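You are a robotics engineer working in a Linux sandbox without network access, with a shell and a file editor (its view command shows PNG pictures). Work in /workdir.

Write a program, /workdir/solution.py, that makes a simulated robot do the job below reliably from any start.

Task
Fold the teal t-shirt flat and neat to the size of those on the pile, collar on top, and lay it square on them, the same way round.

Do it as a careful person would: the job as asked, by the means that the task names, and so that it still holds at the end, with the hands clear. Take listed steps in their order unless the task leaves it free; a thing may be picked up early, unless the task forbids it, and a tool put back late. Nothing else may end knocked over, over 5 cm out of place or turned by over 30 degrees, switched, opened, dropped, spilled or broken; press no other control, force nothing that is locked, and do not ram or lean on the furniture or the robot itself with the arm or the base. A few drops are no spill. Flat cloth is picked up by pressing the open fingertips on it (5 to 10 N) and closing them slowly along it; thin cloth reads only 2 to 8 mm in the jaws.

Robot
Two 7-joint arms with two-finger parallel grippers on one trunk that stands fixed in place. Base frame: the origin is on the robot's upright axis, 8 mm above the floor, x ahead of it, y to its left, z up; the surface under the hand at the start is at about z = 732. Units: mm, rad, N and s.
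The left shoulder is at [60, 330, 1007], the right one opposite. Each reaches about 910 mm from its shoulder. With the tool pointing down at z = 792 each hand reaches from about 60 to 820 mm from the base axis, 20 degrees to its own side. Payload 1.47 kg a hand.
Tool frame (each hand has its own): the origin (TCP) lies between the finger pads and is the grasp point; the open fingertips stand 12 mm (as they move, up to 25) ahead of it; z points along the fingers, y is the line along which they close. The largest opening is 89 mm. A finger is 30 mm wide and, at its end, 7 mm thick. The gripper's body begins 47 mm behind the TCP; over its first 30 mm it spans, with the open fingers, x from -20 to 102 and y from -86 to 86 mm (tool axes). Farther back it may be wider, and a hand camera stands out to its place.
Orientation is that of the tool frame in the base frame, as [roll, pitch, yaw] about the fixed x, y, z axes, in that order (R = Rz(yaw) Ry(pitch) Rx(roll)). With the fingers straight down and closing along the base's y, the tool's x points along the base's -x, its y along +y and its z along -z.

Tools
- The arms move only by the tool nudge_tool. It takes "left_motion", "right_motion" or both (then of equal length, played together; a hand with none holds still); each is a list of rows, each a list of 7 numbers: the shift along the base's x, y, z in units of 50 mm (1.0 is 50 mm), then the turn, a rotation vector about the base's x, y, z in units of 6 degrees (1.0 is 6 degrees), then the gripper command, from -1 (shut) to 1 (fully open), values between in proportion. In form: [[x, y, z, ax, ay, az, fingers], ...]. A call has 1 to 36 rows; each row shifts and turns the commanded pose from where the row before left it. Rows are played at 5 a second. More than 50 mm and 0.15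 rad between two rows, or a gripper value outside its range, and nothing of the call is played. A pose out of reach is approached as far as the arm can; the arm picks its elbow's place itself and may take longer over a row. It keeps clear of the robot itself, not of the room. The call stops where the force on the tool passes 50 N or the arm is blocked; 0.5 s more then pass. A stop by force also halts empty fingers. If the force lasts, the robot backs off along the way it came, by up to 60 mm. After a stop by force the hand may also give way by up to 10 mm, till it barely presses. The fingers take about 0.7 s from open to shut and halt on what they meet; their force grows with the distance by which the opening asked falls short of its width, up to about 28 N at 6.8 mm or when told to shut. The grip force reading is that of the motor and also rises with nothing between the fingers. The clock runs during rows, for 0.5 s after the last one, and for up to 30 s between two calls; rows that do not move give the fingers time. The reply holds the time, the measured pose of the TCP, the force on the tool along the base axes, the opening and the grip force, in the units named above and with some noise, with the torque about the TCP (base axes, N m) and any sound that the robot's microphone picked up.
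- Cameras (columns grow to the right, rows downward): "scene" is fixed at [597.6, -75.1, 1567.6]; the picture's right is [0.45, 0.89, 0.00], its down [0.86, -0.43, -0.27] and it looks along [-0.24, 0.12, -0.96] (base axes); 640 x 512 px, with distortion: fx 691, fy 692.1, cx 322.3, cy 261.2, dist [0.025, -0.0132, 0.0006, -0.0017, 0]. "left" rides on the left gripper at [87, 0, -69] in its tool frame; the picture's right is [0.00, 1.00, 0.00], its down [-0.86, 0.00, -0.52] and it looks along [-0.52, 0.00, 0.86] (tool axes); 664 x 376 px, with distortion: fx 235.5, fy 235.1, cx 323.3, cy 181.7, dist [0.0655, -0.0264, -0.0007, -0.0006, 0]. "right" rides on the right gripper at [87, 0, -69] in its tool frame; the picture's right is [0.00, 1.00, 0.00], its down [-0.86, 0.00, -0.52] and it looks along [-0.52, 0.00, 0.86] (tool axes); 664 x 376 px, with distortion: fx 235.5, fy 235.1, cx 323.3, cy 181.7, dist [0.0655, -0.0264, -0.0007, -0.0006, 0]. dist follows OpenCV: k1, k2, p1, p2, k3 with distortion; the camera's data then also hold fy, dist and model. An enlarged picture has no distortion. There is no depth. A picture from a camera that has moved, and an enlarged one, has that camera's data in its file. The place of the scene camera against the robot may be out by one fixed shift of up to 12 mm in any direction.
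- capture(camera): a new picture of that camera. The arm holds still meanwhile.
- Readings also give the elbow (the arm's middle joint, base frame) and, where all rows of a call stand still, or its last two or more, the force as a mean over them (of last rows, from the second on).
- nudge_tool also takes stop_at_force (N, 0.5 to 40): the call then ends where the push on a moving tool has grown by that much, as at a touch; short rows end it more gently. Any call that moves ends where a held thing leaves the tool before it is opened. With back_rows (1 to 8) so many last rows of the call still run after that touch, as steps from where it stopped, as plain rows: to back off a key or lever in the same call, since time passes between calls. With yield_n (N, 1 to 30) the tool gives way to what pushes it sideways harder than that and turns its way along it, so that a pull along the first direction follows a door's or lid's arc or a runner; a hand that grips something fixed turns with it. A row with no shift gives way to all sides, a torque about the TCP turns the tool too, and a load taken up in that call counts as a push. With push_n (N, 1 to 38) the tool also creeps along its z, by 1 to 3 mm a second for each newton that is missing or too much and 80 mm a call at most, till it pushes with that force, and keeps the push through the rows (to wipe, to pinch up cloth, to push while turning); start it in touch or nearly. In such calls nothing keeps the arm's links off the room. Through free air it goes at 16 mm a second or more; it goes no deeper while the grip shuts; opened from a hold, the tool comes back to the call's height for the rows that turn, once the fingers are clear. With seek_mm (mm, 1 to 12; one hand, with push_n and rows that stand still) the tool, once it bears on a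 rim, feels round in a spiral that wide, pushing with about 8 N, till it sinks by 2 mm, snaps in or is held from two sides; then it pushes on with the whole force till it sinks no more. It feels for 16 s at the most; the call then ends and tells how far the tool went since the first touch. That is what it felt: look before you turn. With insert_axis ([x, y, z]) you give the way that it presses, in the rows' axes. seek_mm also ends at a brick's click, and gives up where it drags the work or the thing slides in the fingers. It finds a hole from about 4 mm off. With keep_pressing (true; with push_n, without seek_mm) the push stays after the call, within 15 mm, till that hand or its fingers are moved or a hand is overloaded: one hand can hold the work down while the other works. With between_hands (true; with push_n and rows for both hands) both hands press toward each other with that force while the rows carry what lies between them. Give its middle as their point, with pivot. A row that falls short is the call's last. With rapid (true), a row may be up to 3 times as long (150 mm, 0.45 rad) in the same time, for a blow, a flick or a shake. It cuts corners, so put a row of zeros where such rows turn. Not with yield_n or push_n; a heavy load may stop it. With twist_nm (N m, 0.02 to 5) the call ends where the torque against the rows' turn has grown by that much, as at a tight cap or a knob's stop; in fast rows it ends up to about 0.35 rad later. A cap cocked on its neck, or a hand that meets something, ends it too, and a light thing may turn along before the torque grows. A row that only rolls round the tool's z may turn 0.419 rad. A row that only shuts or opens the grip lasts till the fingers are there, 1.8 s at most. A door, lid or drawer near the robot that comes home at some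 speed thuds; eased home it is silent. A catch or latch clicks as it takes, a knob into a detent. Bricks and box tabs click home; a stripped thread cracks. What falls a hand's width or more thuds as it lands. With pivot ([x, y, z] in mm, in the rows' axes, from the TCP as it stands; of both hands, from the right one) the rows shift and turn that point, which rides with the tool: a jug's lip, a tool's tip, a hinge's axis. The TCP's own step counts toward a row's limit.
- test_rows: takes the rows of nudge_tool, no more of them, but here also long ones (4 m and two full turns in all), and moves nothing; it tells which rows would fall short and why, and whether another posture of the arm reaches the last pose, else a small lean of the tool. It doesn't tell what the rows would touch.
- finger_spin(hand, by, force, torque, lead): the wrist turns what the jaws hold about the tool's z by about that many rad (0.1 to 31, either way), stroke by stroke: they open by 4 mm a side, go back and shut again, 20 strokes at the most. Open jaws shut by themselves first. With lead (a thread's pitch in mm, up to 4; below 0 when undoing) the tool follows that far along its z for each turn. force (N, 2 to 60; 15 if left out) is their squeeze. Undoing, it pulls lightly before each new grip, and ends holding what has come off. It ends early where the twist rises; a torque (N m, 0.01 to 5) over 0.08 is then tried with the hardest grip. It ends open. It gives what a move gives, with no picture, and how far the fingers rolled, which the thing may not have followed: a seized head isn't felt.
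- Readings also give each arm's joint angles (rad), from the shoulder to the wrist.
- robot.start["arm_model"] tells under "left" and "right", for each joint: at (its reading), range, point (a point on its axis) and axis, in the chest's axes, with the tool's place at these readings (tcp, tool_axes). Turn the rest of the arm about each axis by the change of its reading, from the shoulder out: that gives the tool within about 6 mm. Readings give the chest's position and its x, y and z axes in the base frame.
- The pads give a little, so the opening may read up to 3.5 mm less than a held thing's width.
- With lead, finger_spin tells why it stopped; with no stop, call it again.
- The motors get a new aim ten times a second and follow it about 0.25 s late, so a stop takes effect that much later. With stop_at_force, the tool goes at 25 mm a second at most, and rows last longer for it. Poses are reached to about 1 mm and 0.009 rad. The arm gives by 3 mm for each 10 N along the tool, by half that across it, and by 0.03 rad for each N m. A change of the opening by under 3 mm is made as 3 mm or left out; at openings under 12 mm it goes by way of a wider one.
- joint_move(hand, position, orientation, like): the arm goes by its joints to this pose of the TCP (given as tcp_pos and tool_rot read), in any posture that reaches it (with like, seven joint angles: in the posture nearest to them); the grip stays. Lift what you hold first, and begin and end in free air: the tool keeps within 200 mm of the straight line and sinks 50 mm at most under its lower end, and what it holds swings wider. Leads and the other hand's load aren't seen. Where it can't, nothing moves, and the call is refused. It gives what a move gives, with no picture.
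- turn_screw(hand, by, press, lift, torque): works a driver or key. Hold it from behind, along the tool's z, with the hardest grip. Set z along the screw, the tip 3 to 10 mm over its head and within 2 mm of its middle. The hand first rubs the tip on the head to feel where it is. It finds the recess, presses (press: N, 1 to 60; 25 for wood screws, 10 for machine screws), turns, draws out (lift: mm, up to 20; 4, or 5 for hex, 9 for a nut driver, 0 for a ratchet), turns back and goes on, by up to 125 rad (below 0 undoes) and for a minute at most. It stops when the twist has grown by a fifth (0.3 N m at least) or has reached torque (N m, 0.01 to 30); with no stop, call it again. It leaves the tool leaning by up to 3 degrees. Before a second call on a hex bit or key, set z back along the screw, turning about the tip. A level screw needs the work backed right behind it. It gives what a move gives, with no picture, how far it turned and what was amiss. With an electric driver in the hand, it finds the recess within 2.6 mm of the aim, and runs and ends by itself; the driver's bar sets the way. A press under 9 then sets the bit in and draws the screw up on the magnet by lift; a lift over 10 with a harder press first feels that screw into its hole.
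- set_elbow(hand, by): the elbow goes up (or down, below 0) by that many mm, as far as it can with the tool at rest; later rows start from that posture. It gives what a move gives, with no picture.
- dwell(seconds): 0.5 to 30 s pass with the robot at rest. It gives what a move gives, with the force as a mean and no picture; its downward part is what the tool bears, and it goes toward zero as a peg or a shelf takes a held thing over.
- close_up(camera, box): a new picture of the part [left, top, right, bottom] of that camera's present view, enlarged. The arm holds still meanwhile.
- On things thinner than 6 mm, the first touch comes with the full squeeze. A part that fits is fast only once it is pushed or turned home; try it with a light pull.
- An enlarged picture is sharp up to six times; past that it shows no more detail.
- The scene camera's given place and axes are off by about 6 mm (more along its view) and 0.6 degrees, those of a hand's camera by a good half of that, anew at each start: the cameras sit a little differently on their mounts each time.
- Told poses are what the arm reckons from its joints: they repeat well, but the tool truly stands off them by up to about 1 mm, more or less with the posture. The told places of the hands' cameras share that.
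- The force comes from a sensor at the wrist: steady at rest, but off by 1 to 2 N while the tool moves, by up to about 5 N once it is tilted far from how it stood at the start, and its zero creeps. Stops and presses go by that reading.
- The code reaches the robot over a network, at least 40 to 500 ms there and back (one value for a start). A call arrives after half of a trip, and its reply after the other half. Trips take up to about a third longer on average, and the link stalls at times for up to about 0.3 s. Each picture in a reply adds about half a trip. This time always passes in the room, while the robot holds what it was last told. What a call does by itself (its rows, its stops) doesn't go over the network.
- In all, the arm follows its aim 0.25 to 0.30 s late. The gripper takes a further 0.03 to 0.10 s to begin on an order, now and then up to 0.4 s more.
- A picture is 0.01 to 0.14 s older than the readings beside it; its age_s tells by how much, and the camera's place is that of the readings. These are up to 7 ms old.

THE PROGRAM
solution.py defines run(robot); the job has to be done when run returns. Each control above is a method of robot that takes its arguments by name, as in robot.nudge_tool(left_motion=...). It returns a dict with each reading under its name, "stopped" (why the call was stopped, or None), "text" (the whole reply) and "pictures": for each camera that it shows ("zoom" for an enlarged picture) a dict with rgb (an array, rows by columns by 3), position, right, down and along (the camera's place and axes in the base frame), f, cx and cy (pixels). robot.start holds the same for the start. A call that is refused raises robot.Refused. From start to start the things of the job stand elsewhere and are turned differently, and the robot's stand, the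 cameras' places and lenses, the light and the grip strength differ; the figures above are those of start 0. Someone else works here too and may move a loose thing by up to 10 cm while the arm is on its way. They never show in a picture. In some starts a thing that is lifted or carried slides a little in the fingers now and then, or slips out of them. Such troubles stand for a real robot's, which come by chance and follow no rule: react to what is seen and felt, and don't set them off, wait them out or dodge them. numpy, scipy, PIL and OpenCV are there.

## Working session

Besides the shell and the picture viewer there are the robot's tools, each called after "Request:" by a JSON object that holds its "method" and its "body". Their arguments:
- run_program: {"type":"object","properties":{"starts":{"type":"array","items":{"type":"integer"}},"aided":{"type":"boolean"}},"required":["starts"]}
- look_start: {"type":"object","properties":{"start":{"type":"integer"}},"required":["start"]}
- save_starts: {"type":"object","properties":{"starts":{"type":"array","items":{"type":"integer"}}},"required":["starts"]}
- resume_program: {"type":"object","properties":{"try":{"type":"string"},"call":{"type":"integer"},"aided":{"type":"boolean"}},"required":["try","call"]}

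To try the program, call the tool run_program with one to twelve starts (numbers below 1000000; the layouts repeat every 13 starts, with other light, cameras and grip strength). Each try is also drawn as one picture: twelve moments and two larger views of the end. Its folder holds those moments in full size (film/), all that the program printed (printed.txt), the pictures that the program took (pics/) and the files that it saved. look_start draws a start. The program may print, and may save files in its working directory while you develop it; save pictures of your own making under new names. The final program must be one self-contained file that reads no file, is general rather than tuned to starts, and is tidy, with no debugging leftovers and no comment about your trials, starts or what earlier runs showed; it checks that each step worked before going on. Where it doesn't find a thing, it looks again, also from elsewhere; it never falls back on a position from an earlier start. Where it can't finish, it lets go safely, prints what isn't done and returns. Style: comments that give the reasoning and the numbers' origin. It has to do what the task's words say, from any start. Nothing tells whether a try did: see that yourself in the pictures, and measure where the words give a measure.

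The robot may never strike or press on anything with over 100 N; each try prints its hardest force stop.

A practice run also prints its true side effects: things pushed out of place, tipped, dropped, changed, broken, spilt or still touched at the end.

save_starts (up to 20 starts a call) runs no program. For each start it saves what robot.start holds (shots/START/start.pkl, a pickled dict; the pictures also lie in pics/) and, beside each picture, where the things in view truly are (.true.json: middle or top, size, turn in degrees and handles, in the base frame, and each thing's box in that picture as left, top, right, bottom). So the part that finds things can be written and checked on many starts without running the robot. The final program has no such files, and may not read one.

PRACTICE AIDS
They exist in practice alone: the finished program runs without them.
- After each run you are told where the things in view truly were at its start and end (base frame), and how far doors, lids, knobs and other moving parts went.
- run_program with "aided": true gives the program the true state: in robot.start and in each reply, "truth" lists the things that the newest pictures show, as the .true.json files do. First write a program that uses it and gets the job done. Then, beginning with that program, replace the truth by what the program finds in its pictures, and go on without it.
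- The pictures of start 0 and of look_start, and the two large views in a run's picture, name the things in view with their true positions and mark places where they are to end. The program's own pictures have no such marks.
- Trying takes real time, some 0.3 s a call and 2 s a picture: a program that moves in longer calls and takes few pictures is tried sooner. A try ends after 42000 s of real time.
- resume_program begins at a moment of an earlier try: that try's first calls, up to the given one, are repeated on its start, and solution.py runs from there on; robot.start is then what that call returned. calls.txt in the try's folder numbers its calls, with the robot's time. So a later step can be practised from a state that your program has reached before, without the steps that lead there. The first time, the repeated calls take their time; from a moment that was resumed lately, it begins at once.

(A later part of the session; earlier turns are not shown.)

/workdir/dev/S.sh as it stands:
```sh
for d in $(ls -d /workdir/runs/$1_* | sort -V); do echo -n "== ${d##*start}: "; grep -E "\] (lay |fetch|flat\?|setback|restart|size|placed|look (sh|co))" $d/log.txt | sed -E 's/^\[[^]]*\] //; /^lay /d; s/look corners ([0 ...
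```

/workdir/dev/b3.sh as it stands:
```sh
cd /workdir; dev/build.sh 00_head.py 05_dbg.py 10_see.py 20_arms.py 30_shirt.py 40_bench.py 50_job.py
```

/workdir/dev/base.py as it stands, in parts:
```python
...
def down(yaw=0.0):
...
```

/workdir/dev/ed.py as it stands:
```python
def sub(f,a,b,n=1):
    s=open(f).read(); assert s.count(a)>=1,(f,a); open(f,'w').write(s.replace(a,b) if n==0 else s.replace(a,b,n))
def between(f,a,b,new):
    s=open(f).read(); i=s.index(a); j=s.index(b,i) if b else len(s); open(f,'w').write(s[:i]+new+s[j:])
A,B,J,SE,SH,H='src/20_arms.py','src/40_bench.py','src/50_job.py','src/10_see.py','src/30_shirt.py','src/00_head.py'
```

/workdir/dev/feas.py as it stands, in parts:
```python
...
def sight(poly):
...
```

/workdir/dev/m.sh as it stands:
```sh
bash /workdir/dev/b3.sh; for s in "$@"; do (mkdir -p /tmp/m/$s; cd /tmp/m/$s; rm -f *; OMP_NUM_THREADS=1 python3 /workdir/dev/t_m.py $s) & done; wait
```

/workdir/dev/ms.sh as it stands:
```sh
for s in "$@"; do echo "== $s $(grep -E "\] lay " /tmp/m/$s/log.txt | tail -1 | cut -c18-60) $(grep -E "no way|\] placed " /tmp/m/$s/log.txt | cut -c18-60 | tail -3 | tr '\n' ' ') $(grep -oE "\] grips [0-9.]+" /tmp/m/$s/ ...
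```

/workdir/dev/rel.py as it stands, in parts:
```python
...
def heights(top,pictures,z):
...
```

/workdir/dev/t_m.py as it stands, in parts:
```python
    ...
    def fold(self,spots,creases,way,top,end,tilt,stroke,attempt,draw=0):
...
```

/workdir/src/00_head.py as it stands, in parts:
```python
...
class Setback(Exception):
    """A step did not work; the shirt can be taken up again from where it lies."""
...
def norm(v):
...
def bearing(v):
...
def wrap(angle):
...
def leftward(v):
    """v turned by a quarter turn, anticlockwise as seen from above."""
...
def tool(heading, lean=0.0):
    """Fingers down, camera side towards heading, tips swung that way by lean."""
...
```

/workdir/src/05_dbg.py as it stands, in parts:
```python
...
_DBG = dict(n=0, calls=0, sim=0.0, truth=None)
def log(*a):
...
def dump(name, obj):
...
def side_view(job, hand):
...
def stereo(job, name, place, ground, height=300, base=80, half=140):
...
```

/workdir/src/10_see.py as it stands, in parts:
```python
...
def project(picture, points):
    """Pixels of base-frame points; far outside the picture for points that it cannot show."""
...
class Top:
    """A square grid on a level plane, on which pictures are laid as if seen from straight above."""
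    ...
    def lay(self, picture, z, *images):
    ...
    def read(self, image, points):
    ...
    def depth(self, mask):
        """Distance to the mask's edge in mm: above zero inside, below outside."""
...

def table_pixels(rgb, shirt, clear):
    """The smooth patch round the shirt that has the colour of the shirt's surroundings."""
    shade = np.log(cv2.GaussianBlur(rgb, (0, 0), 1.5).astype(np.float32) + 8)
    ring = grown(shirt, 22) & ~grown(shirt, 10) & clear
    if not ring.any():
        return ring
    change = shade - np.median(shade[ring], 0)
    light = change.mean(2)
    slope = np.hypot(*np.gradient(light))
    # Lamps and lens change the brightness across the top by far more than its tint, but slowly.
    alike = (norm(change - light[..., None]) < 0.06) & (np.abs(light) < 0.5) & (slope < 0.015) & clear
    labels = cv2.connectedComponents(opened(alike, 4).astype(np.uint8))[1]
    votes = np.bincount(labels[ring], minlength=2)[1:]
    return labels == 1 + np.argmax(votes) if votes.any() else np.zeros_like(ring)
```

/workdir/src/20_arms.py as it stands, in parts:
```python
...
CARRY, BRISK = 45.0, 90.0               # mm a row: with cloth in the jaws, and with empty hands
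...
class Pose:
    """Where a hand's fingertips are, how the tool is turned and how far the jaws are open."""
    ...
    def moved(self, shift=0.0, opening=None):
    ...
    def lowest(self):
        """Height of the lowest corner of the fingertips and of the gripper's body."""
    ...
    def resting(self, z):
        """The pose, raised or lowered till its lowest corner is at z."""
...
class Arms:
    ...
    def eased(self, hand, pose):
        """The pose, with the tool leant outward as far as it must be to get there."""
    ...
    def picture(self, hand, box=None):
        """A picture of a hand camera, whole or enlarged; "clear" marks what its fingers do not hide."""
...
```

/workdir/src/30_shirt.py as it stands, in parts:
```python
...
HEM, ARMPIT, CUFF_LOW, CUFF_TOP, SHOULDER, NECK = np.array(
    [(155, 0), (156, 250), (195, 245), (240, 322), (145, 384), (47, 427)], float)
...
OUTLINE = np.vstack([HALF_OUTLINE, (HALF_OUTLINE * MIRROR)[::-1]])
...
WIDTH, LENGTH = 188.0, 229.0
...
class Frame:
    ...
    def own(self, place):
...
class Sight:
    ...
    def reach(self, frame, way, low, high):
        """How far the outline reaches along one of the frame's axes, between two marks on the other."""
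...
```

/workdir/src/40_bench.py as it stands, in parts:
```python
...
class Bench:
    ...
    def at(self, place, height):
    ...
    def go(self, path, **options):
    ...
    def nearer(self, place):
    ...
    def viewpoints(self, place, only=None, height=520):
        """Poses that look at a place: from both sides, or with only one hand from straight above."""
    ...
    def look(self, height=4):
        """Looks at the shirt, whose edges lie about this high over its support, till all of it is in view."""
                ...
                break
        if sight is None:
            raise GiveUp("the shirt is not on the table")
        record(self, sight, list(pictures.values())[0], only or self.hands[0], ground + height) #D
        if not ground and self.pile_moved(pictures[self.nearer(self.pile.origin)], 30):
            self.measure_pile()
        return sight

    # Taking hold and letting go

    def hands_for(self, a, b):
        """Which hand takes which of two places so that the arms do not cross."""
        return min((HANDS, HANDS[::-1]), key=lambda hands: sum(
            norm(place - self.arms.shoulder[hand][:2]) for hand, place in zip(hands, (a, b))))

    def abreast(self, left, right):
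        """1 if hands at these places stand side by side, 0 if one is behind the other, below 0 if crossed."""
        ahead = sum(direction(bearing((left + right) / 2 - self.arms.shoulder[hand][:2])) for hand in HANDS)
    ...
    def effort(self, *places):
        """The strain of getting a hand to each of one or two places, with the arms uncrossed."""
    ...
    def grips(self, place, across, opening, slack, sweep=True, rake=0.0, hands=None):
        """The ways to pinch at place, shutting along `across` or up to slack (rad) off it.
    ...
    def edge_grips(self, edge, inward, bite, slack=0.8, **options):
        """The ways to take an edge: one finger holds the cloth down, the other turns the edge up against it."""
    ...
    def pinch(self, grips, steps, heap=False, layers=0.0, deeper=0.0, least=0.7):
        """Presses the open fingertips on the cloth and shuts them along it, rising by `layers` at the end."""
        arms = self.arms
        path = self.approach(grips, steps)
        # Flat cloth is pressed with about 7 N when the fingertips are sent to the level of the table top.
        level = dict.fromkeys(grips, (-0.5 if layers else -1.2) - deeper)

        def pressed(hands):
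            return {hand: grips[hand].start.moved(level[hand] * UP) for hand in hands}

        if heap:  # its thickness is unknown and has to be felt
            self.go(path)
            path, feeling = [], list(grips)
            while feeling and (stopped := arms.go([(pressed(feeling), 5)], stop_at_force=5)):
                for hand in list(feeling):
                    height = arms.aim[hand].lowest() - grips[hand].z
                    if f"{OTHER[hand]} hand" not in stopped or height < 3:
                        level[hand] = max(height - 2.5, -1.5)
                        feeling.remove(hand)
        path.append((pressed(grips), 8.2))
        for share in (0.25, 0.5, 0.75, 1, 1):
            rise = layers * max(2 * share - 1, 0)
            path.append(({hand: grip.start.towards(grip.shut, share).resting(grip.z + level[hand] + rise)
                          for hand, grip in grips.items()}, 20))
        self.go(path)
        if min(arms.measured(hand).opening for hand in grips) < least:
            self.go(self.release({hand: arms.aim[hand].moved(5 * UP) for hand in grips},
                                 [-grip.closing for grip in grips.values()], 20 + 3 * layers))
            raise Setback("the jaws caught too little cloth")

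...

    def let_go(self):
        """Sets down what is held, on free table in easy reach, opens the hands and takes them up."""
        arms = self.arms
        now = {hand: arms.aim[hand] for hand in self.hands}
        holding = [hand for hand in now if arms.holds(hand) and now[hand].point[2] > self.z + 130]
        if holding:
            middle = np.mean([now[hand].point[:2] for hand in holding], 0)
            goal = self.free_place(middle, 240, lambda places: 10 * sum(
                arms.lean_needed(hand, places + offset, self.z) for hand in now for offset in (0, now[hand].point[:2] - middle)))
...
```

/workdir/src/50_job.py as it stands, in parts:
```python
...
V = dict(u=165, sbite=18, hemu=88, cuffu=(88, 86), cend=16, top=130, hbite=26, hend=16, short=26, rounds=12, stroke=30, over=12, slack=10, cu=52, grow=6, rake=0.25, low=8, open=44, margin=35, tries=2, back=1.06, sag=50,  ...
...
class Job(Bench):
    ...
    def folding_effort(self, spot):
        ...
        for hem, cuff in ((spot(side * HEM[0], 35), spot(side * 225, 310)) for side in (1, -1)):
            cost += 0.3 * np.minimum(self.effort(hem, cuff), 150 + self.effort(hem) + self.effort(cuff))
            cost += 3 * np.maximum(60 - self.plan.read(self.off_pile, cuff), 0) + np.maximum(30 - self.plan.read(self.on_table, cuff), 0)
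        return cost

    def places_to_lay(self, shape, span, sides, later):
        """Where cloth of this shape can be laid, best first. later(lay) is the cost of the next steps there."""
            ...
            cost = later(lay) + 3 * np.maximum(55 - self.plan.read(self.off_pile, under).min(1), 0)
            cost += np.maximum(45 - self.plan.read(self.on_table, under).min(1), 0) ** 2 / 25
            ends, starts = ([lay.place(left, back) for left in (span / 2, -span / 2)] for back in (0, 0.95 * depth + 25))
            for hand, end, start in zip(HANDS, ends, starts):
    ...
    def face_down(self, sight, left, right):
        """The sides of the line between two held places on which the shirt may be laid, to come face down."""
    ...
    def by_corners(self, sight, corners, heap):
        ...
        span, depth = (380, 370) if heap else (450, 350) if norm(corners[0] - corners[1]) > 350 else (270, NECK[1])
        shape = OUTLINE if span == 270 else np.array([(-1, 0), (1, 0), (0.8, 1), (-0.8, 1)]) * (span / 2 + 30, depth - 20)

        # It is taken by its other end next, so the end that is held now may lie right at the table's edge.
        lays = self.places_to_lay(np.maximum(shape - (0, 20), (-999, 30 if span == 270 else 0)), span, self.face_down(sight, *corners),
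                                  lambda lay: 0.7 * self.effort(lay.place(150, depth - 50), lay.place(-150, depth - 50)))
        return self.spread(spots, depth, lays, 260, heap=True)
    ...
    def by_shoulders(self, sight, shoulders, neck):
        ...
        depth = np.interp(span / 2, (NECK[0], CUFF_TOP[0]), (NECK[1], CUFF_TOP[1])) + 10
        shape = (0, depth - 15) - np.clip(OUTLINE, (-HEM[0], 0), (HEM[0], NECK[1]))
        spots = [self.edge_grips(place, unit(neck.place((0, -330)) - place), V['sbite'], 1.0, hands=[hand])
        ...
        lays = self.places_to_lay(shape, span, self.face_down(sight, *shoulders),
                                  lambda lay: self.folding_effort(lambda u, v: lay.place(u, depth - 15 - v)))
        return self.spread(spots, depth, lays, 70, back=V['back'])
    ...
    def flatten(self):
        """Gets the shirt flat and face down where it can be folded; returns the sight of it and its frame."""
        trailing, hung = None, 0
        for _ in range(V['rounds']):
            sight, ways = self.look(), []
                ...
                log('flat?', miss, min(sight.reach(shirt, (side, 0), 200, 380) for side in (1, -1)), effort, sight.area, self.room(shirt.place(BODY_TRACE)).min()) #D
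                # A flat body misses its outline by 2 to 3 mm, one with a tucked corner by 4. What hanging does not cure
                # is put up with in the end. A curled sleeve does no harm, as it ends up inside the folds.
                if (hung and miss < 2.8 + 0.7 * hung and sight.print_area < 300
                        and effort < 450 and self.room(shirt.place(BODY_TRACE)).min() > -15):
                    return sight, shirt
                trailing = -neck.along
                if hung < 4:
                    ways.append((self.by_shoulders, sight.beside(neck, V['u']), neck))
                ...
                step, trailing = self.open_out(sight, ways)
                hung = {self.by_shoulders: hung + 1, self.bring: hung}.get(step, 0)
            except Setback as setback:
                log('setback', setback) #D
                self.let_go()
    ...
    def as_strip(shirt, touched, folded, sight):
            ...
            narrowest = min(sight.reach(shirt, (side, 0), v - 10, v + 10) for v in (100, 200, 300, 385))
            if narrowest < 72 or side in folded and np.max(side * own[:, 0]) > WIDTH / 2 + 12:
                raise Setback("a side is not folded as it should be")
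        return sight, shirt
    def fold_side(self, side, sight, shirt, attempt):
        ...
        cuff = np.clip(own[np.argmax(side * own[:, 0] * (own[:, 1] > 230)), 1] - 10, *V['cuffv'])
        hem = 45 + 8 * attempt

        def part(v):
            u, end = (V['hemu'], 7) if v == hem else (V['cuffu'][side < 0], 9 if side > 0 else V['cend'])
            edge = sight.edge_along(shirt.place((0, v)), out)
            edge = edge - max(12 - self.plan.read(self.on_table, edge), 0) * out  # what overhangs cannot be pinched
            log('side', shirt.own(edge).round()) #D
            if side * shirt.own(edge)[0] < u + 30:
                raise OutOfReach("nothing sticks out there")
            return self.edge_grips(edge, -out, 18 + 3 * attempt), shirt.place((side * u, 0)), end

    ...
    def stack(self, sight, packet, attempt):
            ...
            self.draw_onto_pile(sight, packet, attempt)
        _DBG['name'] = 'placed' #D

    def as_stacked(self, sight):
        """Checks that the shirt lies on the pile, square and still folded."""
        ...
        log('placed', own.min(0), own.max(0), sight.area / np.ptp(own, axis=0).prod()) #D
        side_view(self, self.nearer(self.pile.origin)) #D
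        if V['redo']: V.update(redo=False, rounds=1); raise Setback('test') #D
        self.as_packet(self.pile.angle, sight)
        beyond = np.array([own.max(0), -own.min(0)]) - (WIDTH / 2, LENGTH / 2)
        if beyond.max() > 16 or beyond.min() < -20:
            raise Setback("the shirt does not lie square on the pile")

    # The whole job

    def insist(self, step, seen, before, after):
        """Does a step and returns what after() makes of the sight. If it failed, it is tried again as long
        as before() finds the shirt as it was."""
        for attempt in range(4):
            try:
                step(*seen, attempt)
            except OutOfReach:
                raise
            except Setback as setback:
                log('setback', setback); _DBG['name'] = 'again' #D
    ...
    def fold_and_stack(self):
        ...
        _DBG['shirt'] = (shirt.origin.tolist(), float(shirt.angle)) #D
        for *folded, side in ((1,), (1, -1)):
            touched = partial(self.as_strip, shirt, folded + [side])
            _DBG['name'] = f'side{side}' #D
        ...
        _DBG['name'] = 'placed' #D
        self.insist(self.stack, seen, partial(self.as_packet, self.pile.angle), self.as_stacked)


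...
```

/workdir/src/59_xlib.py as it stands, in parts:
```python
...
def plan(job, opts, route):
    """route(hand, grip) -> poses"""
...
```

View /workdir/view/o.png

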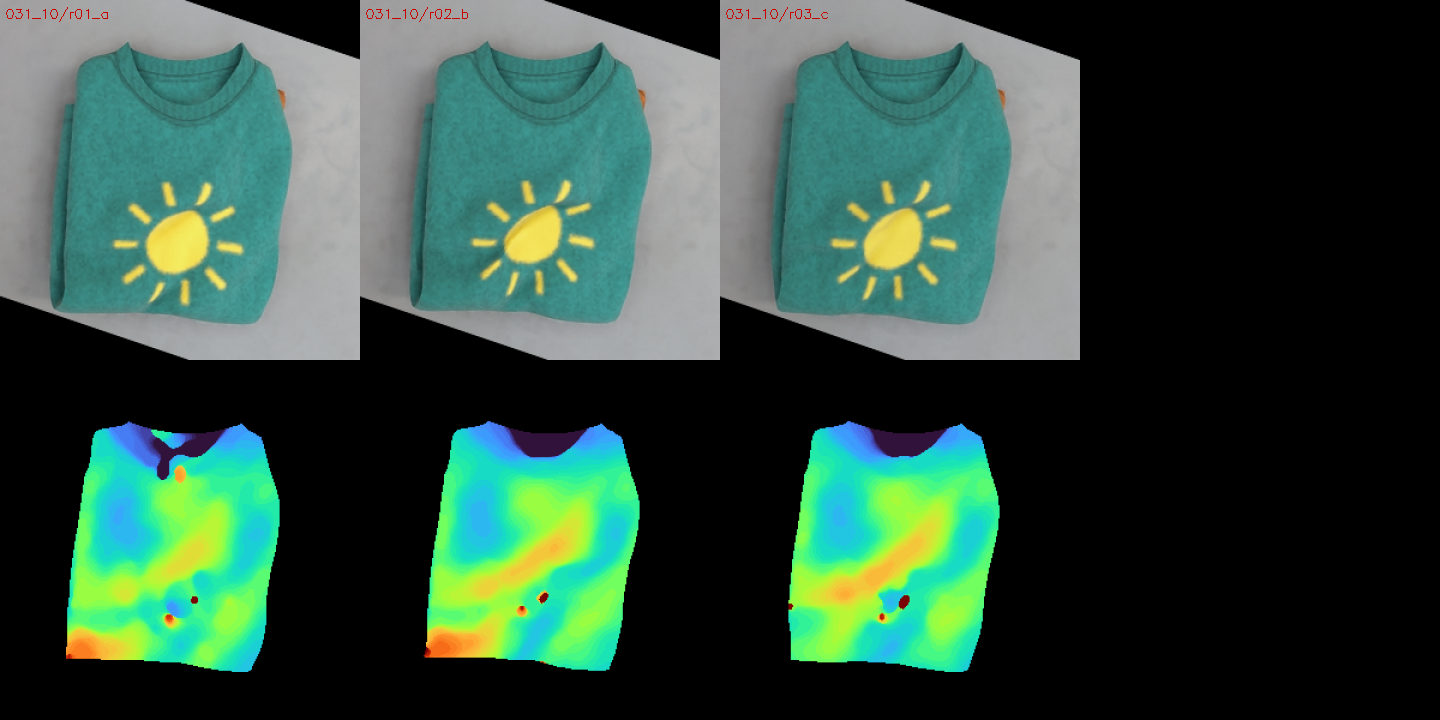

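```bash
cd /workdir; python3 - <<'E'
import sys; sys.path.insert(0,'dev')
from ed import *
# stereo
sub(SE,'''def table_pixels(''','''def heights(top, pictures, z):
    """How high the cloth stands over z: at that height two pictures, laid on a level plane, show the same weave."""
    def blurred(image, sigma):
        return cv2.GaussianBlur(image, (0, 0), sigma)

    def weave(picture):
        shade = np.log(picture["rgb"].sum(2, dtype=np.float32) + 20)
        fine = blurred(shade, 0.8) - blurred(shade, 3)
        return fine / np.sqrt(blurred(fine ** 2, 4) + 1e-6)

    weaves = [(picture, weave(picture)) for picture in pictures]
    match = np.array([blurred(np.prod([top.lay(picture, z + height, image)[0] for picture, image in weaves], 0), 5)
                      for height in range(70)])
    # Cloth correlates by about 0.6. The smooth print shows too little to go by, and counts as low.
    return cv2.medianBlur(np.uint8(match.argmax(0) * (match.max(0) > 0.35)), 11)


def table_pixels(''')
sub(B,'''    # Taking hold and letting go
''','''    def relief(self, sight):
        """Places on the folded shirt and its thickness there. One camera takes both pictures, so its errors cancel."""
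        arms, hand, ground = self.arms, self.nearer(sight.centre), self.ground(sight.centre)
        views = self.viewpoints(sight.centre, hand, ground + 400)
        top, pictures = Top(sight.centre, 150, 1.0), []
        for aside in (-60, 60):
            arms.go([({**views, hand: views[hand].moved(aside * views[hand].rot[:, 1])}, BRISK)])
            whole = arms.picture(hand)
            pixels = project(whole, [self.at(place, ground + height) for place in sight.edge for height in (0, 50)])
            box = np.clip([pixels.min(0), pixels.max(0)], 0, np.array(whole["rgb"].shape[1::-1]) - 1)
            pictures.append(arms.picture(hand, box.astype(int).ravel().tolist()))
        _DBG['n'] += 1; dump(f"r{_DBG['n']:02d}_{_DBG['name']}", dict(pics=pictures, place=sight.centre, z=self.z + ground, truth=_DBG['truth'], half=140)) #D
        cloth = sight.top.read(sight.top.depth(sight.mask), top.xy) > 12
        return top.xy[cloth], heights(top, pictures, self.z + ground)[cloth]

    # Taking hold and letting go
''')
sub(B,'''    def let_go(self):''','''    def press(self, place, along):
        """Presses the nearly shut fingertips on a place, side by side along a line, and takes them up again."""
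        arms, hand, z = self.arms, self.nearer(place), self.z + self.ground(place)
        outward = bearing(arms.outward(hand, place))
        heading = outward + wrap(2 * (bearing(leftward(along)) - outward)) / 2
        high, low = (arms.eased(hand, Pose(np.append(place, z + height), tool(heading), 20)) for height in (70, 0))
        self.go([({hand: high}, BRISK), ({hand: low.resting(z + 32)}, 20)])
        arms.go([({hand: low.resting(z + 4)}, 4)], stop_at_force=5)
        log('pressed', self.pile.own(place), arms.aim[hand].lowest() - z) #D
        self.go([({hand: high}, 30)])

    def let_go(self):''')
sub(B,'''        level = dict.fromkeys(grips, (-0.5 if layers else -1.2) - deeper)
''','''        level = {hand: (-0.5 if layers else -1.2 - min(2 * norm(grip.shut.rot[:2, 2]), 0.8)) - deeper
                 for hand, grip in grips.items()}
''')
sub(J,'''150 + self.effort(hem)''','''400 + self.effort(hem)''')
sub(J,'''            cost += np.maximum(45 - self.plan.read(self.on_table, under).min(1), 0) ** 2 / 25
''','''            margin = self.plan.read(self.on_table, under).min(1)
            cost += 0.6 * np.maximum(45 - margin, 0) + np.maximum(5 - margin, 0) ** 2 / 10
''')
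sub(J,'''        shape = OUTLINE if span == 270 else np.array([(-1, 0), (1, 0), (0.8, 1), (-0.8, 1)]) * (span / 2 + 30, depth - 20)

        # It is taken by its other end next, so the end that is held now may lie right at the table's edge.
        lays = self.places_to_lay(np.maximum(shape - (0, 20), (-999, 30 if span == 270 else 0)), span, self.face_down(sight, *corners),
''','''        shape = OUTLINE - (0, 15) if span == 270 else np.array([(-1, 0), (1, 0), (0.8, 1), (-0.8, 1)]) * (span / 2 + 30, depth - 20)
        lays = self.places_to_lay(shape, span, self.face_down(sight, *corners),
''')
sub(J,'''shape = (0, depth - 15) -''','''shape = (0, depth - 25) -''')
sub(J,'''lay.place(u, depth - 15 - v)''','''lay.place(u, depth - 25 - v)''')
sub(J,'''        trailing, hung = None, 0
''','''        trailing, hung, limit = None, 0, 3.2
''')
sub(J,'''miss < 2.8 + 0.7 * hung and''','''miss < limit and''')
sub(J,'''effort < 450''','''effort < 520''')
sub(J,'''if hung < 4:''','''if hung < 2:''')
sub(J,'''self.bring: hung}.get(step, 0)
''','''self.bring: hung}.get(step, 0)
                limit += 0.35 * (step == self.by_shoulders)
''')
sub(J,'''            if narrowest < 72 or side in folded and np.max(side * own[:, 0]) > WIDTH / 2 + 12:
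''','''            # The first crease may run a little askew, for the second is made parallel to it.
            widest = np.max(side * own[:, 0] - (len(folded) < 2) * 0.05 * (NECK[1] - own[:, 1]))
            if narrowest < 72 or side in folded and widest > WIDTH / 2 + 12:
''')
sub(J,'''        hem = 45 + 8 * attempt

        def part(v):
            u, end = (V['hemu'], 7) if v == hem else (V['cuffu'][side < 0], 9 if side > 0 else V['cend'])
''','''        hem = 45 + 8 * attempt
        other = sight.reach(shirt, (-side, 0), hem, hem + 20)
        second = other < HEM[0] - 25

        def part(v):
            u, end = (V['hemu'] - second * max(other - 92, 0), 7) if v == hem else (86, 16) if second else (88, 9)
''')
sub(J,'''self.edge_grips(edge, -out, 18 + 3 * attempt)''','''self.edge_grips(edge, -out, 18 + 3 * attempt + 4 * (v == hem))''')
sub(J,'''        for *folded, side in ((1,), (1, -1)):
''','''        first = max((1, -1), key=lambda side: self.effort(*shirt.place([(side * HEM[0], 35), (side * 225, 310)])) > 200)
        for *folded, side in ((first,), (first, -first)):
''')
sub(J,'''        if beyond.max() > 16 or beyond.min() < -20:
            raise Setback("the shirt does not lie square on the pile")
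''','''        if beyond.max() > 16 or beyond.min() < -20:
            raise Setback("the shirt does not lie square on the pile")
        return sight

    def pat(self, sight):
        """Presses down what stands up, such as the loop of the fold. Friction between the layers keeps it down."""
        places, thickness = self.relief(sight)
        log('thick', np.percentile(thickness, [50, 90, 99, 100])) #D
        for _ in range(5):
            if thickness.max() > 26:
                place = places[np.argmax(thickness)]
                thickness[norm(places - place) < 50] = 0
                self.press(self.pile.place(np.clip(self.pile.own(place), (-65, -95), (65, 80))), self.pile.across)
''')
sub(J,'''        self.insist(self.stack, seen, partial(self.as_packet, self.pile.angle), self.as_stacked)
''','''        self.pat(self.insist(self.stack, seen, partial(self.as_packet, self.pile.angle), self.as_stacked))
        _DBG['name'] = 'patted' #D
        self.relief(self.as_stacked(self.look(8)))
''')
sub(J,'''        _DBG['name'] = 'placed' #D
        self.pat(''','''        self.relief(seen[0]); _DBG['name'] = 'placed' #D
        self.pat(''')
sub(J,'''        side_view(self, self.nearer(self.pile.origin)) #D
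        if V['redo']: V.update(redo=False, rounds=1); raise Setback('test') #D
''','''        if _DBG['name'] == 'patted': side_view(self, self.nearer(self.pile.origin)) #D
        if V['redo'] and _DBG['name'] == 'patted': V.update(redo=False); raise Setback('test') #D
''')
sub(J,'''                # A flat body misses''','''                if hung: stereo(self, 'flat', sight.centre, 0, 480, 140, 240) #D
                # A flat body misses''')
E
cat dev/t_m.py | head -60; bash dev/m.sh 8 1 10 23; bash dev/ms.sh 8 1 10 23
```

```text
import sys; sys.path.insert(0,'/workdir/dev'); from mock import *
J=S.Job; orig={k:getattr(J,k) for k in ('spread','fold','release','slide')}
for n in map(int,sys.argv[1:]):
    m=Mock(n); st=dict(k=0)
    def spread(self,spots,depth,lays,give,heap=False,**k):
        r=orig['spread'](self,spots,depth,lays,give,heap,**k); l=[x for x in lays if x.along is r][0]; st['k']+=1
        if st['k']==1: o=np.minimum(S.OUTLINE,(999,310)); m.shirt=[l.place(o[:,0],310-o[:,1])]
        elif depth>420: m.shirt=[l.place(*(np.minimum(S.traced(S.OUTLINE,4),(200,999))*(0.93,1)-(0,20)).T)]; st['f']=S.Frame(l.place(0,-20),S.bearing(l.along))
        else: o=S.traced(S.OUTLINE,4); m.shirt=[l.place(o[:,0],depth-15-o[:,1])]; st['f']=S.Frame(l.place(0,depth-15),S.bearing(-l.along))
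        return r
    def fold(self,spots,creases,way,top,end,tilt,stroke,attempt,draw=0):
        r=orig['fold'](self,spots,creases,way,top,end,tilt,stroke,attempt,draw); f=st['f']; d=way@f.across; st.setdefault('lim',[-999,999])
        if abs(d)>0.7:
            st['lim'][int(d<0)]=-88*np.sign(d); m.shirt=[f.place(np.clip(S.traced(S.OUTLINE,5),(st['lim'][0],-9),(st['lim'][1],999)))]
        else: m.shirt=[S.Frame(f.place((0,80+draw)),f.angle+np.pi).place(S.FOLDED)]; m.sun=[f.place((0,120+draw))+S.direction(np.arange(9)*.7)*30]
        return r
    def spin(self,sight,goal,tw):
        orig['slide'](self,sight,goal,tw); R=S.turn(S.UP,tw)[:2,:2]; mv=lambda p:self.where+(p-sight.centre)@R.T
        m.shirt=[mv(q) for q in m.shirt]; m.sun=[mv(q) for q in m.sun]; st['f']=S.Frame(mv(st['f'].origin),st['f'].angle+tw)
    def release(self,poses,outs,stroke,opening=26):
        if stroke==0 and S._DBG['name']=='bring':
            e=list(poses.values())[0].point[:2]; q=S.traced(m.shirt[0],5); d=e-q[np.argmin(S.norm(q-e))]; m.shirt=[q+d+S.unit(d)*20]
        elif stroke==0:
            e=list(poses.values())[0].point[:2]; m.shirt=[S.Frame(e,S.bearing(outs[0])).place([(0,20),(90,-200),(60,-300),(-70,-280),(-90,-150)])]
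        if opening>40: m.shirt=m.sun=[]; m.placed=[m.pf.place(S.FOLDED)]
        return orig['release'](self,poses,outs,stroke,opening)
    J.spread,J.fold,J.release,J.slide=spread,fold,release,spin; S.V.update(eval(os.environ.get('V','{}'))); S.log('START',n); S._DBG['name']='heap'; S.run(m)
1717 solution.py
== 8  lay [772, 137] 90.0 [-1.  0.] 299.85 ] placed [-96, -118] [96, 113] 0.96 ] placed [-96, -118] [96, 114] 0.96  1.6 2.11 2.46 2.66 1.4 1.41 3.77 1.63 
== 1  lay [718, 77] 90.0 [-1.  0.] 294.19 ] placed [-96, -118] [96, 113] 0.96 ] placed [-96, -118] [96, 113] 0.96  1.02 1.45 1.1 1.18 0.93 2.63 0.78 
== 10  lay [777, -58] 90.0 [-1.  0.] 295.15  no way [24, 48] 0 0 ] placed [-96, -119] [96, 113] 0.96 ] placed [-96, -119] [96, 113] 0.96  1.4 1.86 2.04 1.25 1.52 3.66 0.31 
== 23  lay [765, -216] 130.0 [-0.77 -0.64] 294.94  no way [24, 24] 0 0 ] placed [-96, -119] [97, 113] 0.95 ] placed [-96, -119] [97, 113] 0.96  0.78 2.22 2.83 3.49 1.4 2.22 3.07 0.3 
```

```bash
cd /workdir && bash dev/b3.sh && python3 -c "import sys; sys.path.insert(0,'dev'); import variants; variants.add([7],[dict(redo=True)])"
```

```text
1717 solution.py
```

Request:
{"method": "run_program", "body": {"starts": [21,34,14,27,62,88,101,0,29,7,48,75], "aided": true}}

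```text
start 21: the program ran to its end; ended at 51 s after 39 calls; force stops 0; side effects: none; picture: runs/032_start21/film.png
truly, at the start (base frame, mm): teal t-shirt middle [640.0, 20.0, 768.0], its own corners (two of the hem, then the upper outer ends) [[655.0, 9.0, 744.0], [638.0, 73.0, 744.0], [626.0, 114.0, 748.0], [684.0, -69.0, 743.0]], the middle of its top edge [670.0, 131.0, 744.0], 24% lying open; folded orange t-shirt middle [712.0, -269.0, 774.0], turned -72.0 degrees; folded white t-shirt middle [721.0, -257.0, 752.0], turned -75.0 degrees
truly, at the end (base frame, mm): teal t-shirt middle [640.0, 20.0, 768.0], its own corners (two of the hem, then the upper outer ends) [[655.0, 9.0, 744.0], [638.0, 73.0, 744.0], [626.0, 114.0, 748.0], [684.0, -69.0, 743.0]], the middle of its top edge [670.0, 131.0, 744.0], 24% lying open; folded orange t-shirt middle [712.0, -269.0, 774.0], turned -72.0 degrees
Not done: there is no pile of folded shirts in view

start 34: the program ran to its end; ended at 685 s after 337 calls; force stops 0; side effects: none; picture: runs/032_start34/film.png
truly, at the start (base frame, mm): teal t-shirt middle [640.0, 20.0, 771.0], its own corners (two of the hem, then the upper outer ends) [[655.0, 9.0, 747.0], [638.0, 73.0, 747.0], [626.0, 114.0, 751.0], [684.0, -69.0, 746.0]], the middle of its top edge [670.0, 131.0, 747.0], 24% lying open; folded orange t-shirt middle [712.0, -269.0, 777.0], turned -72.0 degrees; folded white t-shirt middle [721.0, -257.0, 756.0], turned -75.0 degrees
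truly, at the end (base frame, mm): teal t-shirt middle [704.0, -274.0, 799.0], its own corners (two of the hem, then the upper outer ends) [[772.0, -216.0, 797.0], [768.0, -269.0, 800.0], [712.0, -231.0, 796.0], [710.0, -291.0, 802.0]], the middle of its top edge [817.0, -238.0, 789.0], 28% lying open; folded orange t-shirt middle [712.0, -269.0, 777.0], turned -72.0 degrees; folded white t-shirt middle [721.0, -257.0, 756.0], turned -75.0 degrees

start 14: the program ran to its end; ended at 221 s after 133 calls; force stops 0; side effects: none; picture: runs/032_start14/film.png
truly, at the start (base frame, mm): teal t-shirt middle [583.0, -67.0, 771.0], its own corners (two of the hem, then the upper outer ends) [[602.0, -67.0, 747.0], [549.0, -26.0, 747.0], [516.0, 0.0, 751.0], [671.0, -112.0, 746.0]], the middle of its top edge [541.0, 40.0, 747.0], 24% lying open; folded orange t-shirt middle [546.0, -301.0, 777.0], turned -60.0 degrees; folded white t-shirt middle [552.0, -295.0, 756.0], turned -62.0 degrees
truly, at the end (base frame, mm): teal t-shirt middle [537.0, -310.0, 798.0], its own corners (two of the hem, then the upper outer ends) [[583.0, -240.0, 794.0], [624.0, -293.0, 797.0], [525.0, -279.0, 793.0], [580.0, -326.0, 800.0]], the middle of its top edge [646.0, -258.0, 789.0], 30% lying open; folded orange t-shirt middle [546.0, -301.0, 777.0], turned -60.0 degrees; folded white t-shirt middle [552.0, -295.0, 756.0], turned -62.0 degrees

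start 27: the program ran to its end; ended at 229 s after 131 calls; force stops 0; side effects: none; picture: runs/032_start27/film.png
truly, at the start (base frame, mm): teal t-shirt middle [583.0, -67.0, 756.0], its own corners (two of the hem, then the upper outer ends) [[602.0, -67.0, 731.0], [549.0, -26.0, 732.0], [516.0, 0.0, 736.0], [671.0, -112.0, 731.0]], the middle of its top edge [541.0, 40.0, 732.0], 24% lying open; folded orange t-shirt middle [546.0, -301.0, 761.0], turned -60.0 degrees; folded white t-shirt middle [552.0, -295.0, 740.0], turned -62.0 degrees
truly, at the end (base frame, mm): teal t-shirt middle [530.0, -306.0, 783.0], its own corners (two of the hem, then the upper outer ends) [[564.0, -224.0, 782.0], [618.0, -305.0, 783.0], [526.0, -342.0, 777.0], [536.0, -286.0, 777.0]], the middle of its top edge [633.0, -250.0, 774.0], 30% lying open; folded orange t-shirt middle [546.0, -301.0, 761.0], turned -60.0 degrees; folded white t-shirt middle [552.0, -295.0, 740.0], turned -62.0 degrees

start 62: the program ran to its end; ended at 255 s after 146 calls; force stops 0; side effects: none; picture: runs/032_start62/film.png
truly, at the start (base frame, mm): teal t-shirt middle [645.0, -219.0, 760.0], its own corners (two of the hem, then the upper outer ends) [[661.0, -230.0, 736.0], [642.0, -166.0, 736.0], [629.0, -126.0, 740.0], [692.0, -306.0, 735.0]], the middle of its top edge [672.0, -108.0, 736.0], 24% lying open; folded orange t-shirt middle [629.0, -524.0, 766.0], turned -97.0 degrees; folded white t-shirt middle [639.0, -523.0, 744.0], turned -100.0 degrees
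truly, at the end (base frame, mm): teal t-shirt middle [611.0, -526.0, 789.0], its own corners (two of the hem, then the upper outer ends) [[683.0, -502.0, 785.0], [676.0, -571.0, 786.0], [633.0, -519.0, 781.0], [634.0, -549.0, 785.0]], the middle of its top edge [721.0, -536.0, 777.0], 29% lying open; folded orange t-shirt middle [629.0, -525.0, 766.0], turned -97.0 degrees; folded white t-shirt middle [639.0, -523.0, 744.0], turned -99.0 degrees

start 88: the program ran to its end; ended at 486 s after 206 calls; force stops 0; side effects: none; picture: runs/032_start88/film.png
truly, at the start (base frame, mm): teal t-shirt middle [677.0, -442.0, 774.0], its own corners (two of the hem, then the upper outer ends) [[681.0, -461.0, 750.0], [712.0, -402.0, 750.0], [732.0, -364.0, 754.0], [649.0, -537.0, 750.0]], the middle of its top edge [775.0, -382.0, 750.0], 24% lying open; folded orange t-shirt middle [450.0, -646.0, 780.0], turned -142.0 degrees; folded white t-shirt middle [459.0, -652.0, 759.0], turned -144.0 degrees
truly, at the end (base frame, mm): teal t-shirt middle [656.0, -325.0, 757.0], its own corners (two of the hem, then the upper outer ends) [[541.0, -536.0, 756.0], [487.0, -451.0, 767.0], [646.0, -211.0, 764.0], [716.0, -252.0, 771.0]], the middle of its top edge [811.0, -200.0, 751.0], 51% lying open; folded orange t-shirt middle [450.0, -646.0, 780.0], turned -142.0 degrees
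Not done: a side is not folded as it should be

start 101: the program ran to its end; ended at 418 s after 222 calls; force stops 0; side effects: none; picture: runs/032_start101/film.png
truly, at the start (base frame, mm): teal t-shirt middle [677.0, -442.0, 770.0], its own corners (two of the hem, then the upper outer ends) [[681.0, -461.0, 745.0], [712.0, -402.0, 746.0], [732.0, -364.0, 750.0], [649.0, -537.0, 745.0]], the middle of its top edge [775.0, -382.0, 746.0], 24% lying open; folded orange t-shirt middle [450.0, -646.0, 775.0], turned -142.0 degrees; folded white t-shirt middle [459.0, -652.0, 754.0], turned -144.0 degrees
truly, at the end (base frame, mm): teal t-shirt middle [441.0, -636.0, 797.0], its own corners (two of the hem, then the upper outer ends) [[571.0, -659.0, 793.0], [483.0, -724.0, 796.0], [401.0, -631.0, 795.0], [457.0, -635.0, 791.0]], the middle of its top edge [488.0, -733.0, 798.0], 28% lying open; folded orange t-shirt middle [450.0, -646.0, 775.0], turned -142.0 degrees; folded white t-shirt middle [459.0, -652.0, 754.0], turned -144.0 degrees

start 0: the program ran to its end; ended at 268 s after 135 calls; force stops 0; side effects: none; picture: runs/032_start0/film.png
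truly, at the start (base frame, mm): teal t-shirt middle [540.0, 31.0, 758.0], its own corners (two of the hem, then the upper outer ends) [[553.0, 16.0, 734.0], [552.0, 83.0, 734.0], [550.0, 125.0, 738.0], [562.0, -66.0, 733.0]], the middle of its top edge [597.0, 131.0, 734.0], 24% lying open; folded orange t-shirt middle [463.0, -245.0, 764.0], turned -102.0 degrees; folded white t-shirt middle [472.0, -248.0, 742.0], turned -104.0 degrees
truly, at the end (base frame, mm): teal t-shirt middle [454.0, -249.0, 785.0], its own corners (two of the hem, then the upper outer ends) [[539.0, -233.0, 783.0], [520.0, -304.0, 783.0], [450.0, -240.0, 779.0], [465.0, -262.0, 784.0]], the middle of its top edge [570.0, -270.0, 776.0], 28% lying open; folded orange t-shirt middle [463.0, -245.0, 764.0], turned -102.0 degrees; folded white t-shirt middle [472.0, -248.0, 742.0], turned -104.0 degrees

start 29: the program ran to its end; ended at 405 s after 218 calls; force stops 0; side effects: none; picture: runs/032_start29/film.png
truly, at the start (base frame, mm): teal t-shirt middle [528.0, -8.0, 760.0], its own corners (two of the hem, then the upper outer ends) [[546.0, -14.0, 736.0], [511.0, 43.0, 736.0], [488.0, 78.0, 740.0], [596.0, -79.0, 736.0]], the middle of its top edge [524.0, 107.0, 736.0], 24% lying open; folded orange t-shirt middle [596.0, -344.0, 766.0], turned -98.0 degrees; folded white t-shirt middle [606.0, -348.0, 745.0], turned -101.0 degrees
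truly, at the end (base frame, mm): teal t-shirt middle [577.0, -342.0, 788.0], its own corners (two of the hem, then the upper outer ends) [[675.0, -316.0, 785.0], [673.0, -398.0, 782.0], [524.0, -342.0, 781.0], [594.0, -388.0, 788.0]], the middle of its top edge [694.0, -359.0, 778.0], 27% lying open; folded orange t-shirt middle [596.0, -344.0, 766.0], turned -98.0 degrees; folded white t-shirt middle [606.0, -348.0, 745.0], turned -101.0 degrees

start 7: the program ran to its end; ended at 555 s after 293 calls; force stops 0; side effects: none; picture: runs/032_start7/film.png
truly, at the start (base frame, mm): teal t-shirt middle [517.0, -64.0, 771.0], its own corners (two of the hem, then the upper outer ends) [[534.0, -74.0, 747.0], [510.0, -11.0, 747.0], [495.0, 28.0, 751.0], [570.0, -148.0, 746.0]], the middle of its top edge [537.0, 49.0, 747.0], 24% lying open; folded orange t-shirt middle [613.0, -346.0, 777.0], turned -68.0 degrees; folded white t-shirt middle [621.0, -339.0, 756.0], turned -70.0 degrees
truly, at the end (base frame, mm): teal t-shirt middle [606.0, -352.0, 798.0], its own corners (two of the hem, then the upper outer ends) [[661.0, -226.0, 791.0], [706.0, -354.0, 798.0], [600.0, -307.0, 792.0], [623.0, -387.0, 800.0]], the middle of its top edge [720.0, -321.0, 789.0], 29% lying open; folded orange t-shirt middle [613.0, -346.0, 777.0], turned -68.0 degrees; folded white t-shirt middle [621.0, -339.0, 756.0], turned -70.0 degrees

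start 48: the program ran to its end; ended at 313 s after 147 calls; force stops 0; side effects: none; picture: runs/032_start48/film.png
truly, at the start (base frame, mm): teal t-shirt middle [686.0, 15.0, 770.0], its own corners (two of the hem, then the upper outer ends) [[705.0, 13.0, 746.0], [657.0, 60.0, 746.0], [627.0, 89.0, 750.0], [769.0, -39.0, 746.0]], the middle of its top edge [656.0, 126.0, 746.0], 24% lying open; folded orange t-shirt middle [641.0, -381.0, 776.0], turned -70.0 degrees; folded white t-shirt middle [649.0, -373.0, 755.0], turned -73.0 degrees
truly, at the end (base frame, mm): teal t-shirt middle [648.0, 7.0, 752.0], its own corners (two of the hem, then the upper outer ends) [[429.0, -10.0, 756.0], [427.0, 37.0, 752.0], [785.0, -7.0, 757.0], [727.0, -50.0, 775.0]], the middle of its top edge [840.0, 17.0, 746.0], 53% lying open
Not done: the hands cannot fold the side in as it lies

start 75: the program ran to its end; ended at 240 s after 134 calls; force stops 0; side effects: none; picture: runs/032_start75/film.png
truly, at the start (base frame, mm): teal t-shirt middle [570.0, -9.0, 764.0], its own corners (two of the hem, then the upper outer ends) [[585.0, -20.0, 740.0], [566.0, 44.0, 740.0], [553.0, 85.0, 744.0], [616.0, -96.0, 739.0]], the middle of its top edge [596.0, 103.0, 740.0], 24% lying open; folded orange t-shirt middle [553.0, -314.0, 770.0], turned -97.0 degrees; folded white t-shirt middle [563.0, -312.0, 748.0], turned -100.0 degrees
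truly, at the end (base frame, mm): teal t-shirt middle [540.0, -315.0, 791.0], its own corners (two of the hem, then the upper outer ends) [[636.0, -275.0, 790.0], [616.0, -375.0, 789.0], [552.0, -274.0, 794.0], [555.0, -349.0, 794.0]], the middle of its top edge [655.0, -343.0, 782.0], 29% lying open; folded orange t-shirt middle [553.0, -314.0, 770.0], turned -97.0 degrees; folded white t-shirt middle [563.0, -312.0, 748.0], turned -100.0 degrees
```

```bash
cd /workdir; bash dev/S.sh 032; python3 dev/rel.py '032_*' 'placed|patted' 0.55 12
```

```text
== 0: C103 C135 (4.15,13) S (2.25,18) [193,231] 0.9 [191,231] 0.91 placed [-90,-110] [103,121] 0.91 [194,231] 0.91 placed [-91,-111] [102,121] 0.91 [192,232] 0.91 
== 7: C91 C129 (5.8,7.4) S (1.86,28) [193,224] 0.91 [190,229] 0.91 placed [-103,-116] [101,116] 0.89 [203,231] 0.9 placed [-102,-118] [100,116] 0.91 restart test C67 C129 (10,12) S (4.09,5.61) S (3.24,5.03) [200,214] 0.92 [200,216] 0.92 placed [-105,-108] [106,116] 0.88 [211,222] 0.89 placed [-104,-110] [105,116] 0.89 [209,222] 0.9 
== 14: C93 C131 (4.95,10) S (2.25,14) [192,222] 0.93 [195,226] 0.92 placed [-98,-113] [105,118] 0.91 [203,232] 0.91 placed [-98,-116] [104,121] 0.91 [203,236] 0.91 
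== 21: == 27: C97 C134 (3.14,8.46) S (2.48,13) [201,222] 0.9 [200,222] 0.91 placed [-104,-121] [99,114] 0.89 [203,235] 0.89 placed [-102,-122] [100,114] 0.9 [202,237] 0.9 
== 29: C98 C132 (5.24,9.43) S (2.37,16) !a side is not folded a restart the hands cannot fold the sid C67 C124 (6.99,17) S C138 (2.45,42) S (2.76,19) [195,225] 0.89 [194,224] 0.89 placed [-98,-118] [101,111] 0.87 [198,229] 0.87 placed [-98,-119] [101,113] 0.88 [198,231] 0.88 
== 34: C106 C135 (3.9,660) S (6.45,77) S (4.71,91) !right hand has no clot C26 C98 C107 C116 (16,701) S (3.0,27) !shirt no longer lies f restart the shirt no longer lies flat (22,31) S C90 (18,72) !jaws caught too little S (15,90) !jaws caught too little S (15,101) !jaws caught too little S (15,686) !jaws caught too little S (17,684) S C134 (2.75,376) S (2.78,28) [185,220] 0.94 [186,221] 0.93 placed [-93,-111] [101,116] 0.92 [194,226] 0.92 placed [-94,-113] [101,115] 0.92 [195,228] 0.92 
== 48: C92 C128 (8.14,19) S (2.15,30) !shirt no longer lies f restart the shirt no longer lies flat (18,68) S C120 C134 (3.62,724) S (2.57,32) !a side is not folded a restart the hands cannot fold the sid 
== 62: C93 C133 (5.25,22) S (2.64,25) !jaws caught too little [179,428] 0.93 !folded shirt is not th [187,228] 0.91 [188,232] 0.92 placed [-90,-115] [115,111] 0.86 [205,223] 0.87 !shirt does not lie squ [205,223] 0.87 placed [-98,-117] [103,112] 0.89 [202,231] 0.88 placed [-98,-118] [103,111] 0.89 [201,231] 0.88 
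== 75: C93 C139 (3.09,6.08) S (2.67,14) [196,228] 0.91 [197,221] 0.91 placed [-100,-116] [101,113] 0.9 [199,232] 0.9 placed [-99,-116] [102,114] 0.91 [197,232] 0.92 
== 88: F C84 C98 C119 (12,1062) S C134 (4.03,834) S (3.05,258) !a side is not folded a restart a side is not folded as it sh C76 (21,1084) S C112 (14,1340) S C138 (2.57,836) S (2.82,256) !a side is not folded a restart a side is not folded as it sh 
== 101: F C83 C124 (8.96,823) C129 (8.48,846) S (4.16,272) S (4.06,253) C136 (2.3,834) C139 (2.29,826) S (1.86,252) !a side is not folded a [190,211] 0.9 [194,212] 0.89 placed [-113,-106] [96,109] 0.86 [194,216] 0.92 !shirt does not lie squ [194,216] 0.92 placed [-110,-110] [96,103] 0.88 [204,214] 0.88 placed [-110,-111] [95,105] 0.88 [204,217] 0.88 
032_start0/r13_placed true top 34 pct [20. 26. 33. 38. 45.] q 0.64 steep 0.096
032_start0/r15_patted true top 27 pct [18. 22. 26. 29. 37.] q 0.60 steep 0.097
032_start7/r13_placed true top 34 pct [13. 22. 30. 33. 44.] q 0.51 steep 0.115
032_start7/r28_placed true top 39 pct [11. 23. 32. 38. 58.] q 0.50 steep 0.238
032_start7/r30_patted true top 36 pct [11. 18. 25. 33. 56.] q 0.51 steep 0.131
032_start14/r13_placed true top 39 pct [19. 26. 35. 42. 68.] q 0.46 steep 0.175
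032_start14/r15_patted true top 30 pct [19. 25. 29. 33. 48.] q 0.53 steep 0.099
032_start27/r13_placed true top 32 pct [17. 26. 32. 34. 35.] q 0.67 steep 0.058
032_start27/r15_patted true top 27 pct [16. 23. 27. 30. 44.] q 0.67 steep 0.075
032_start29/r22_placed true top 38 pct [26. 34. 41. 44. 47.] q 0.49 steep 0.199
032_start29/r24_patted true top 31 pct [23. 31. 35. 38. 43.] q 0.52 steep 0.101
032_start34/r35_placed true top 40 pct [19. 25. 32. 38. 49.] q 0.58 steep 0.116
032_start34/r37_patted true top 31 pct [17. 23. 27. 29. 53.] q 0.58 steep 0.083
032_start62/r15_placed true top 38 pct [12. 18. 24. 36. 50.] q 0.47 steep 0.094
032_start62/r17_patted true top 34 pct [13. 18. 23. 26. 40.] q 0.53 steep 0.072
032_start75/r13_placed true top 39 pct [18. 28. 36. 41. 54.] q 0.46 steep 0.193
032_start75/r15_patted true top 34 pct [17. 26. 31. 48. 63.] q 0.42 steep 0.219
032_start101/r24_placed true top 38 pct [16. 23. 28. 31. 38.] q 0.56 steep 0.121
032_start101/r26_patted true top 33 pct [13. 18. 23. 26. 50.] q 0.58 steep 0.100
```

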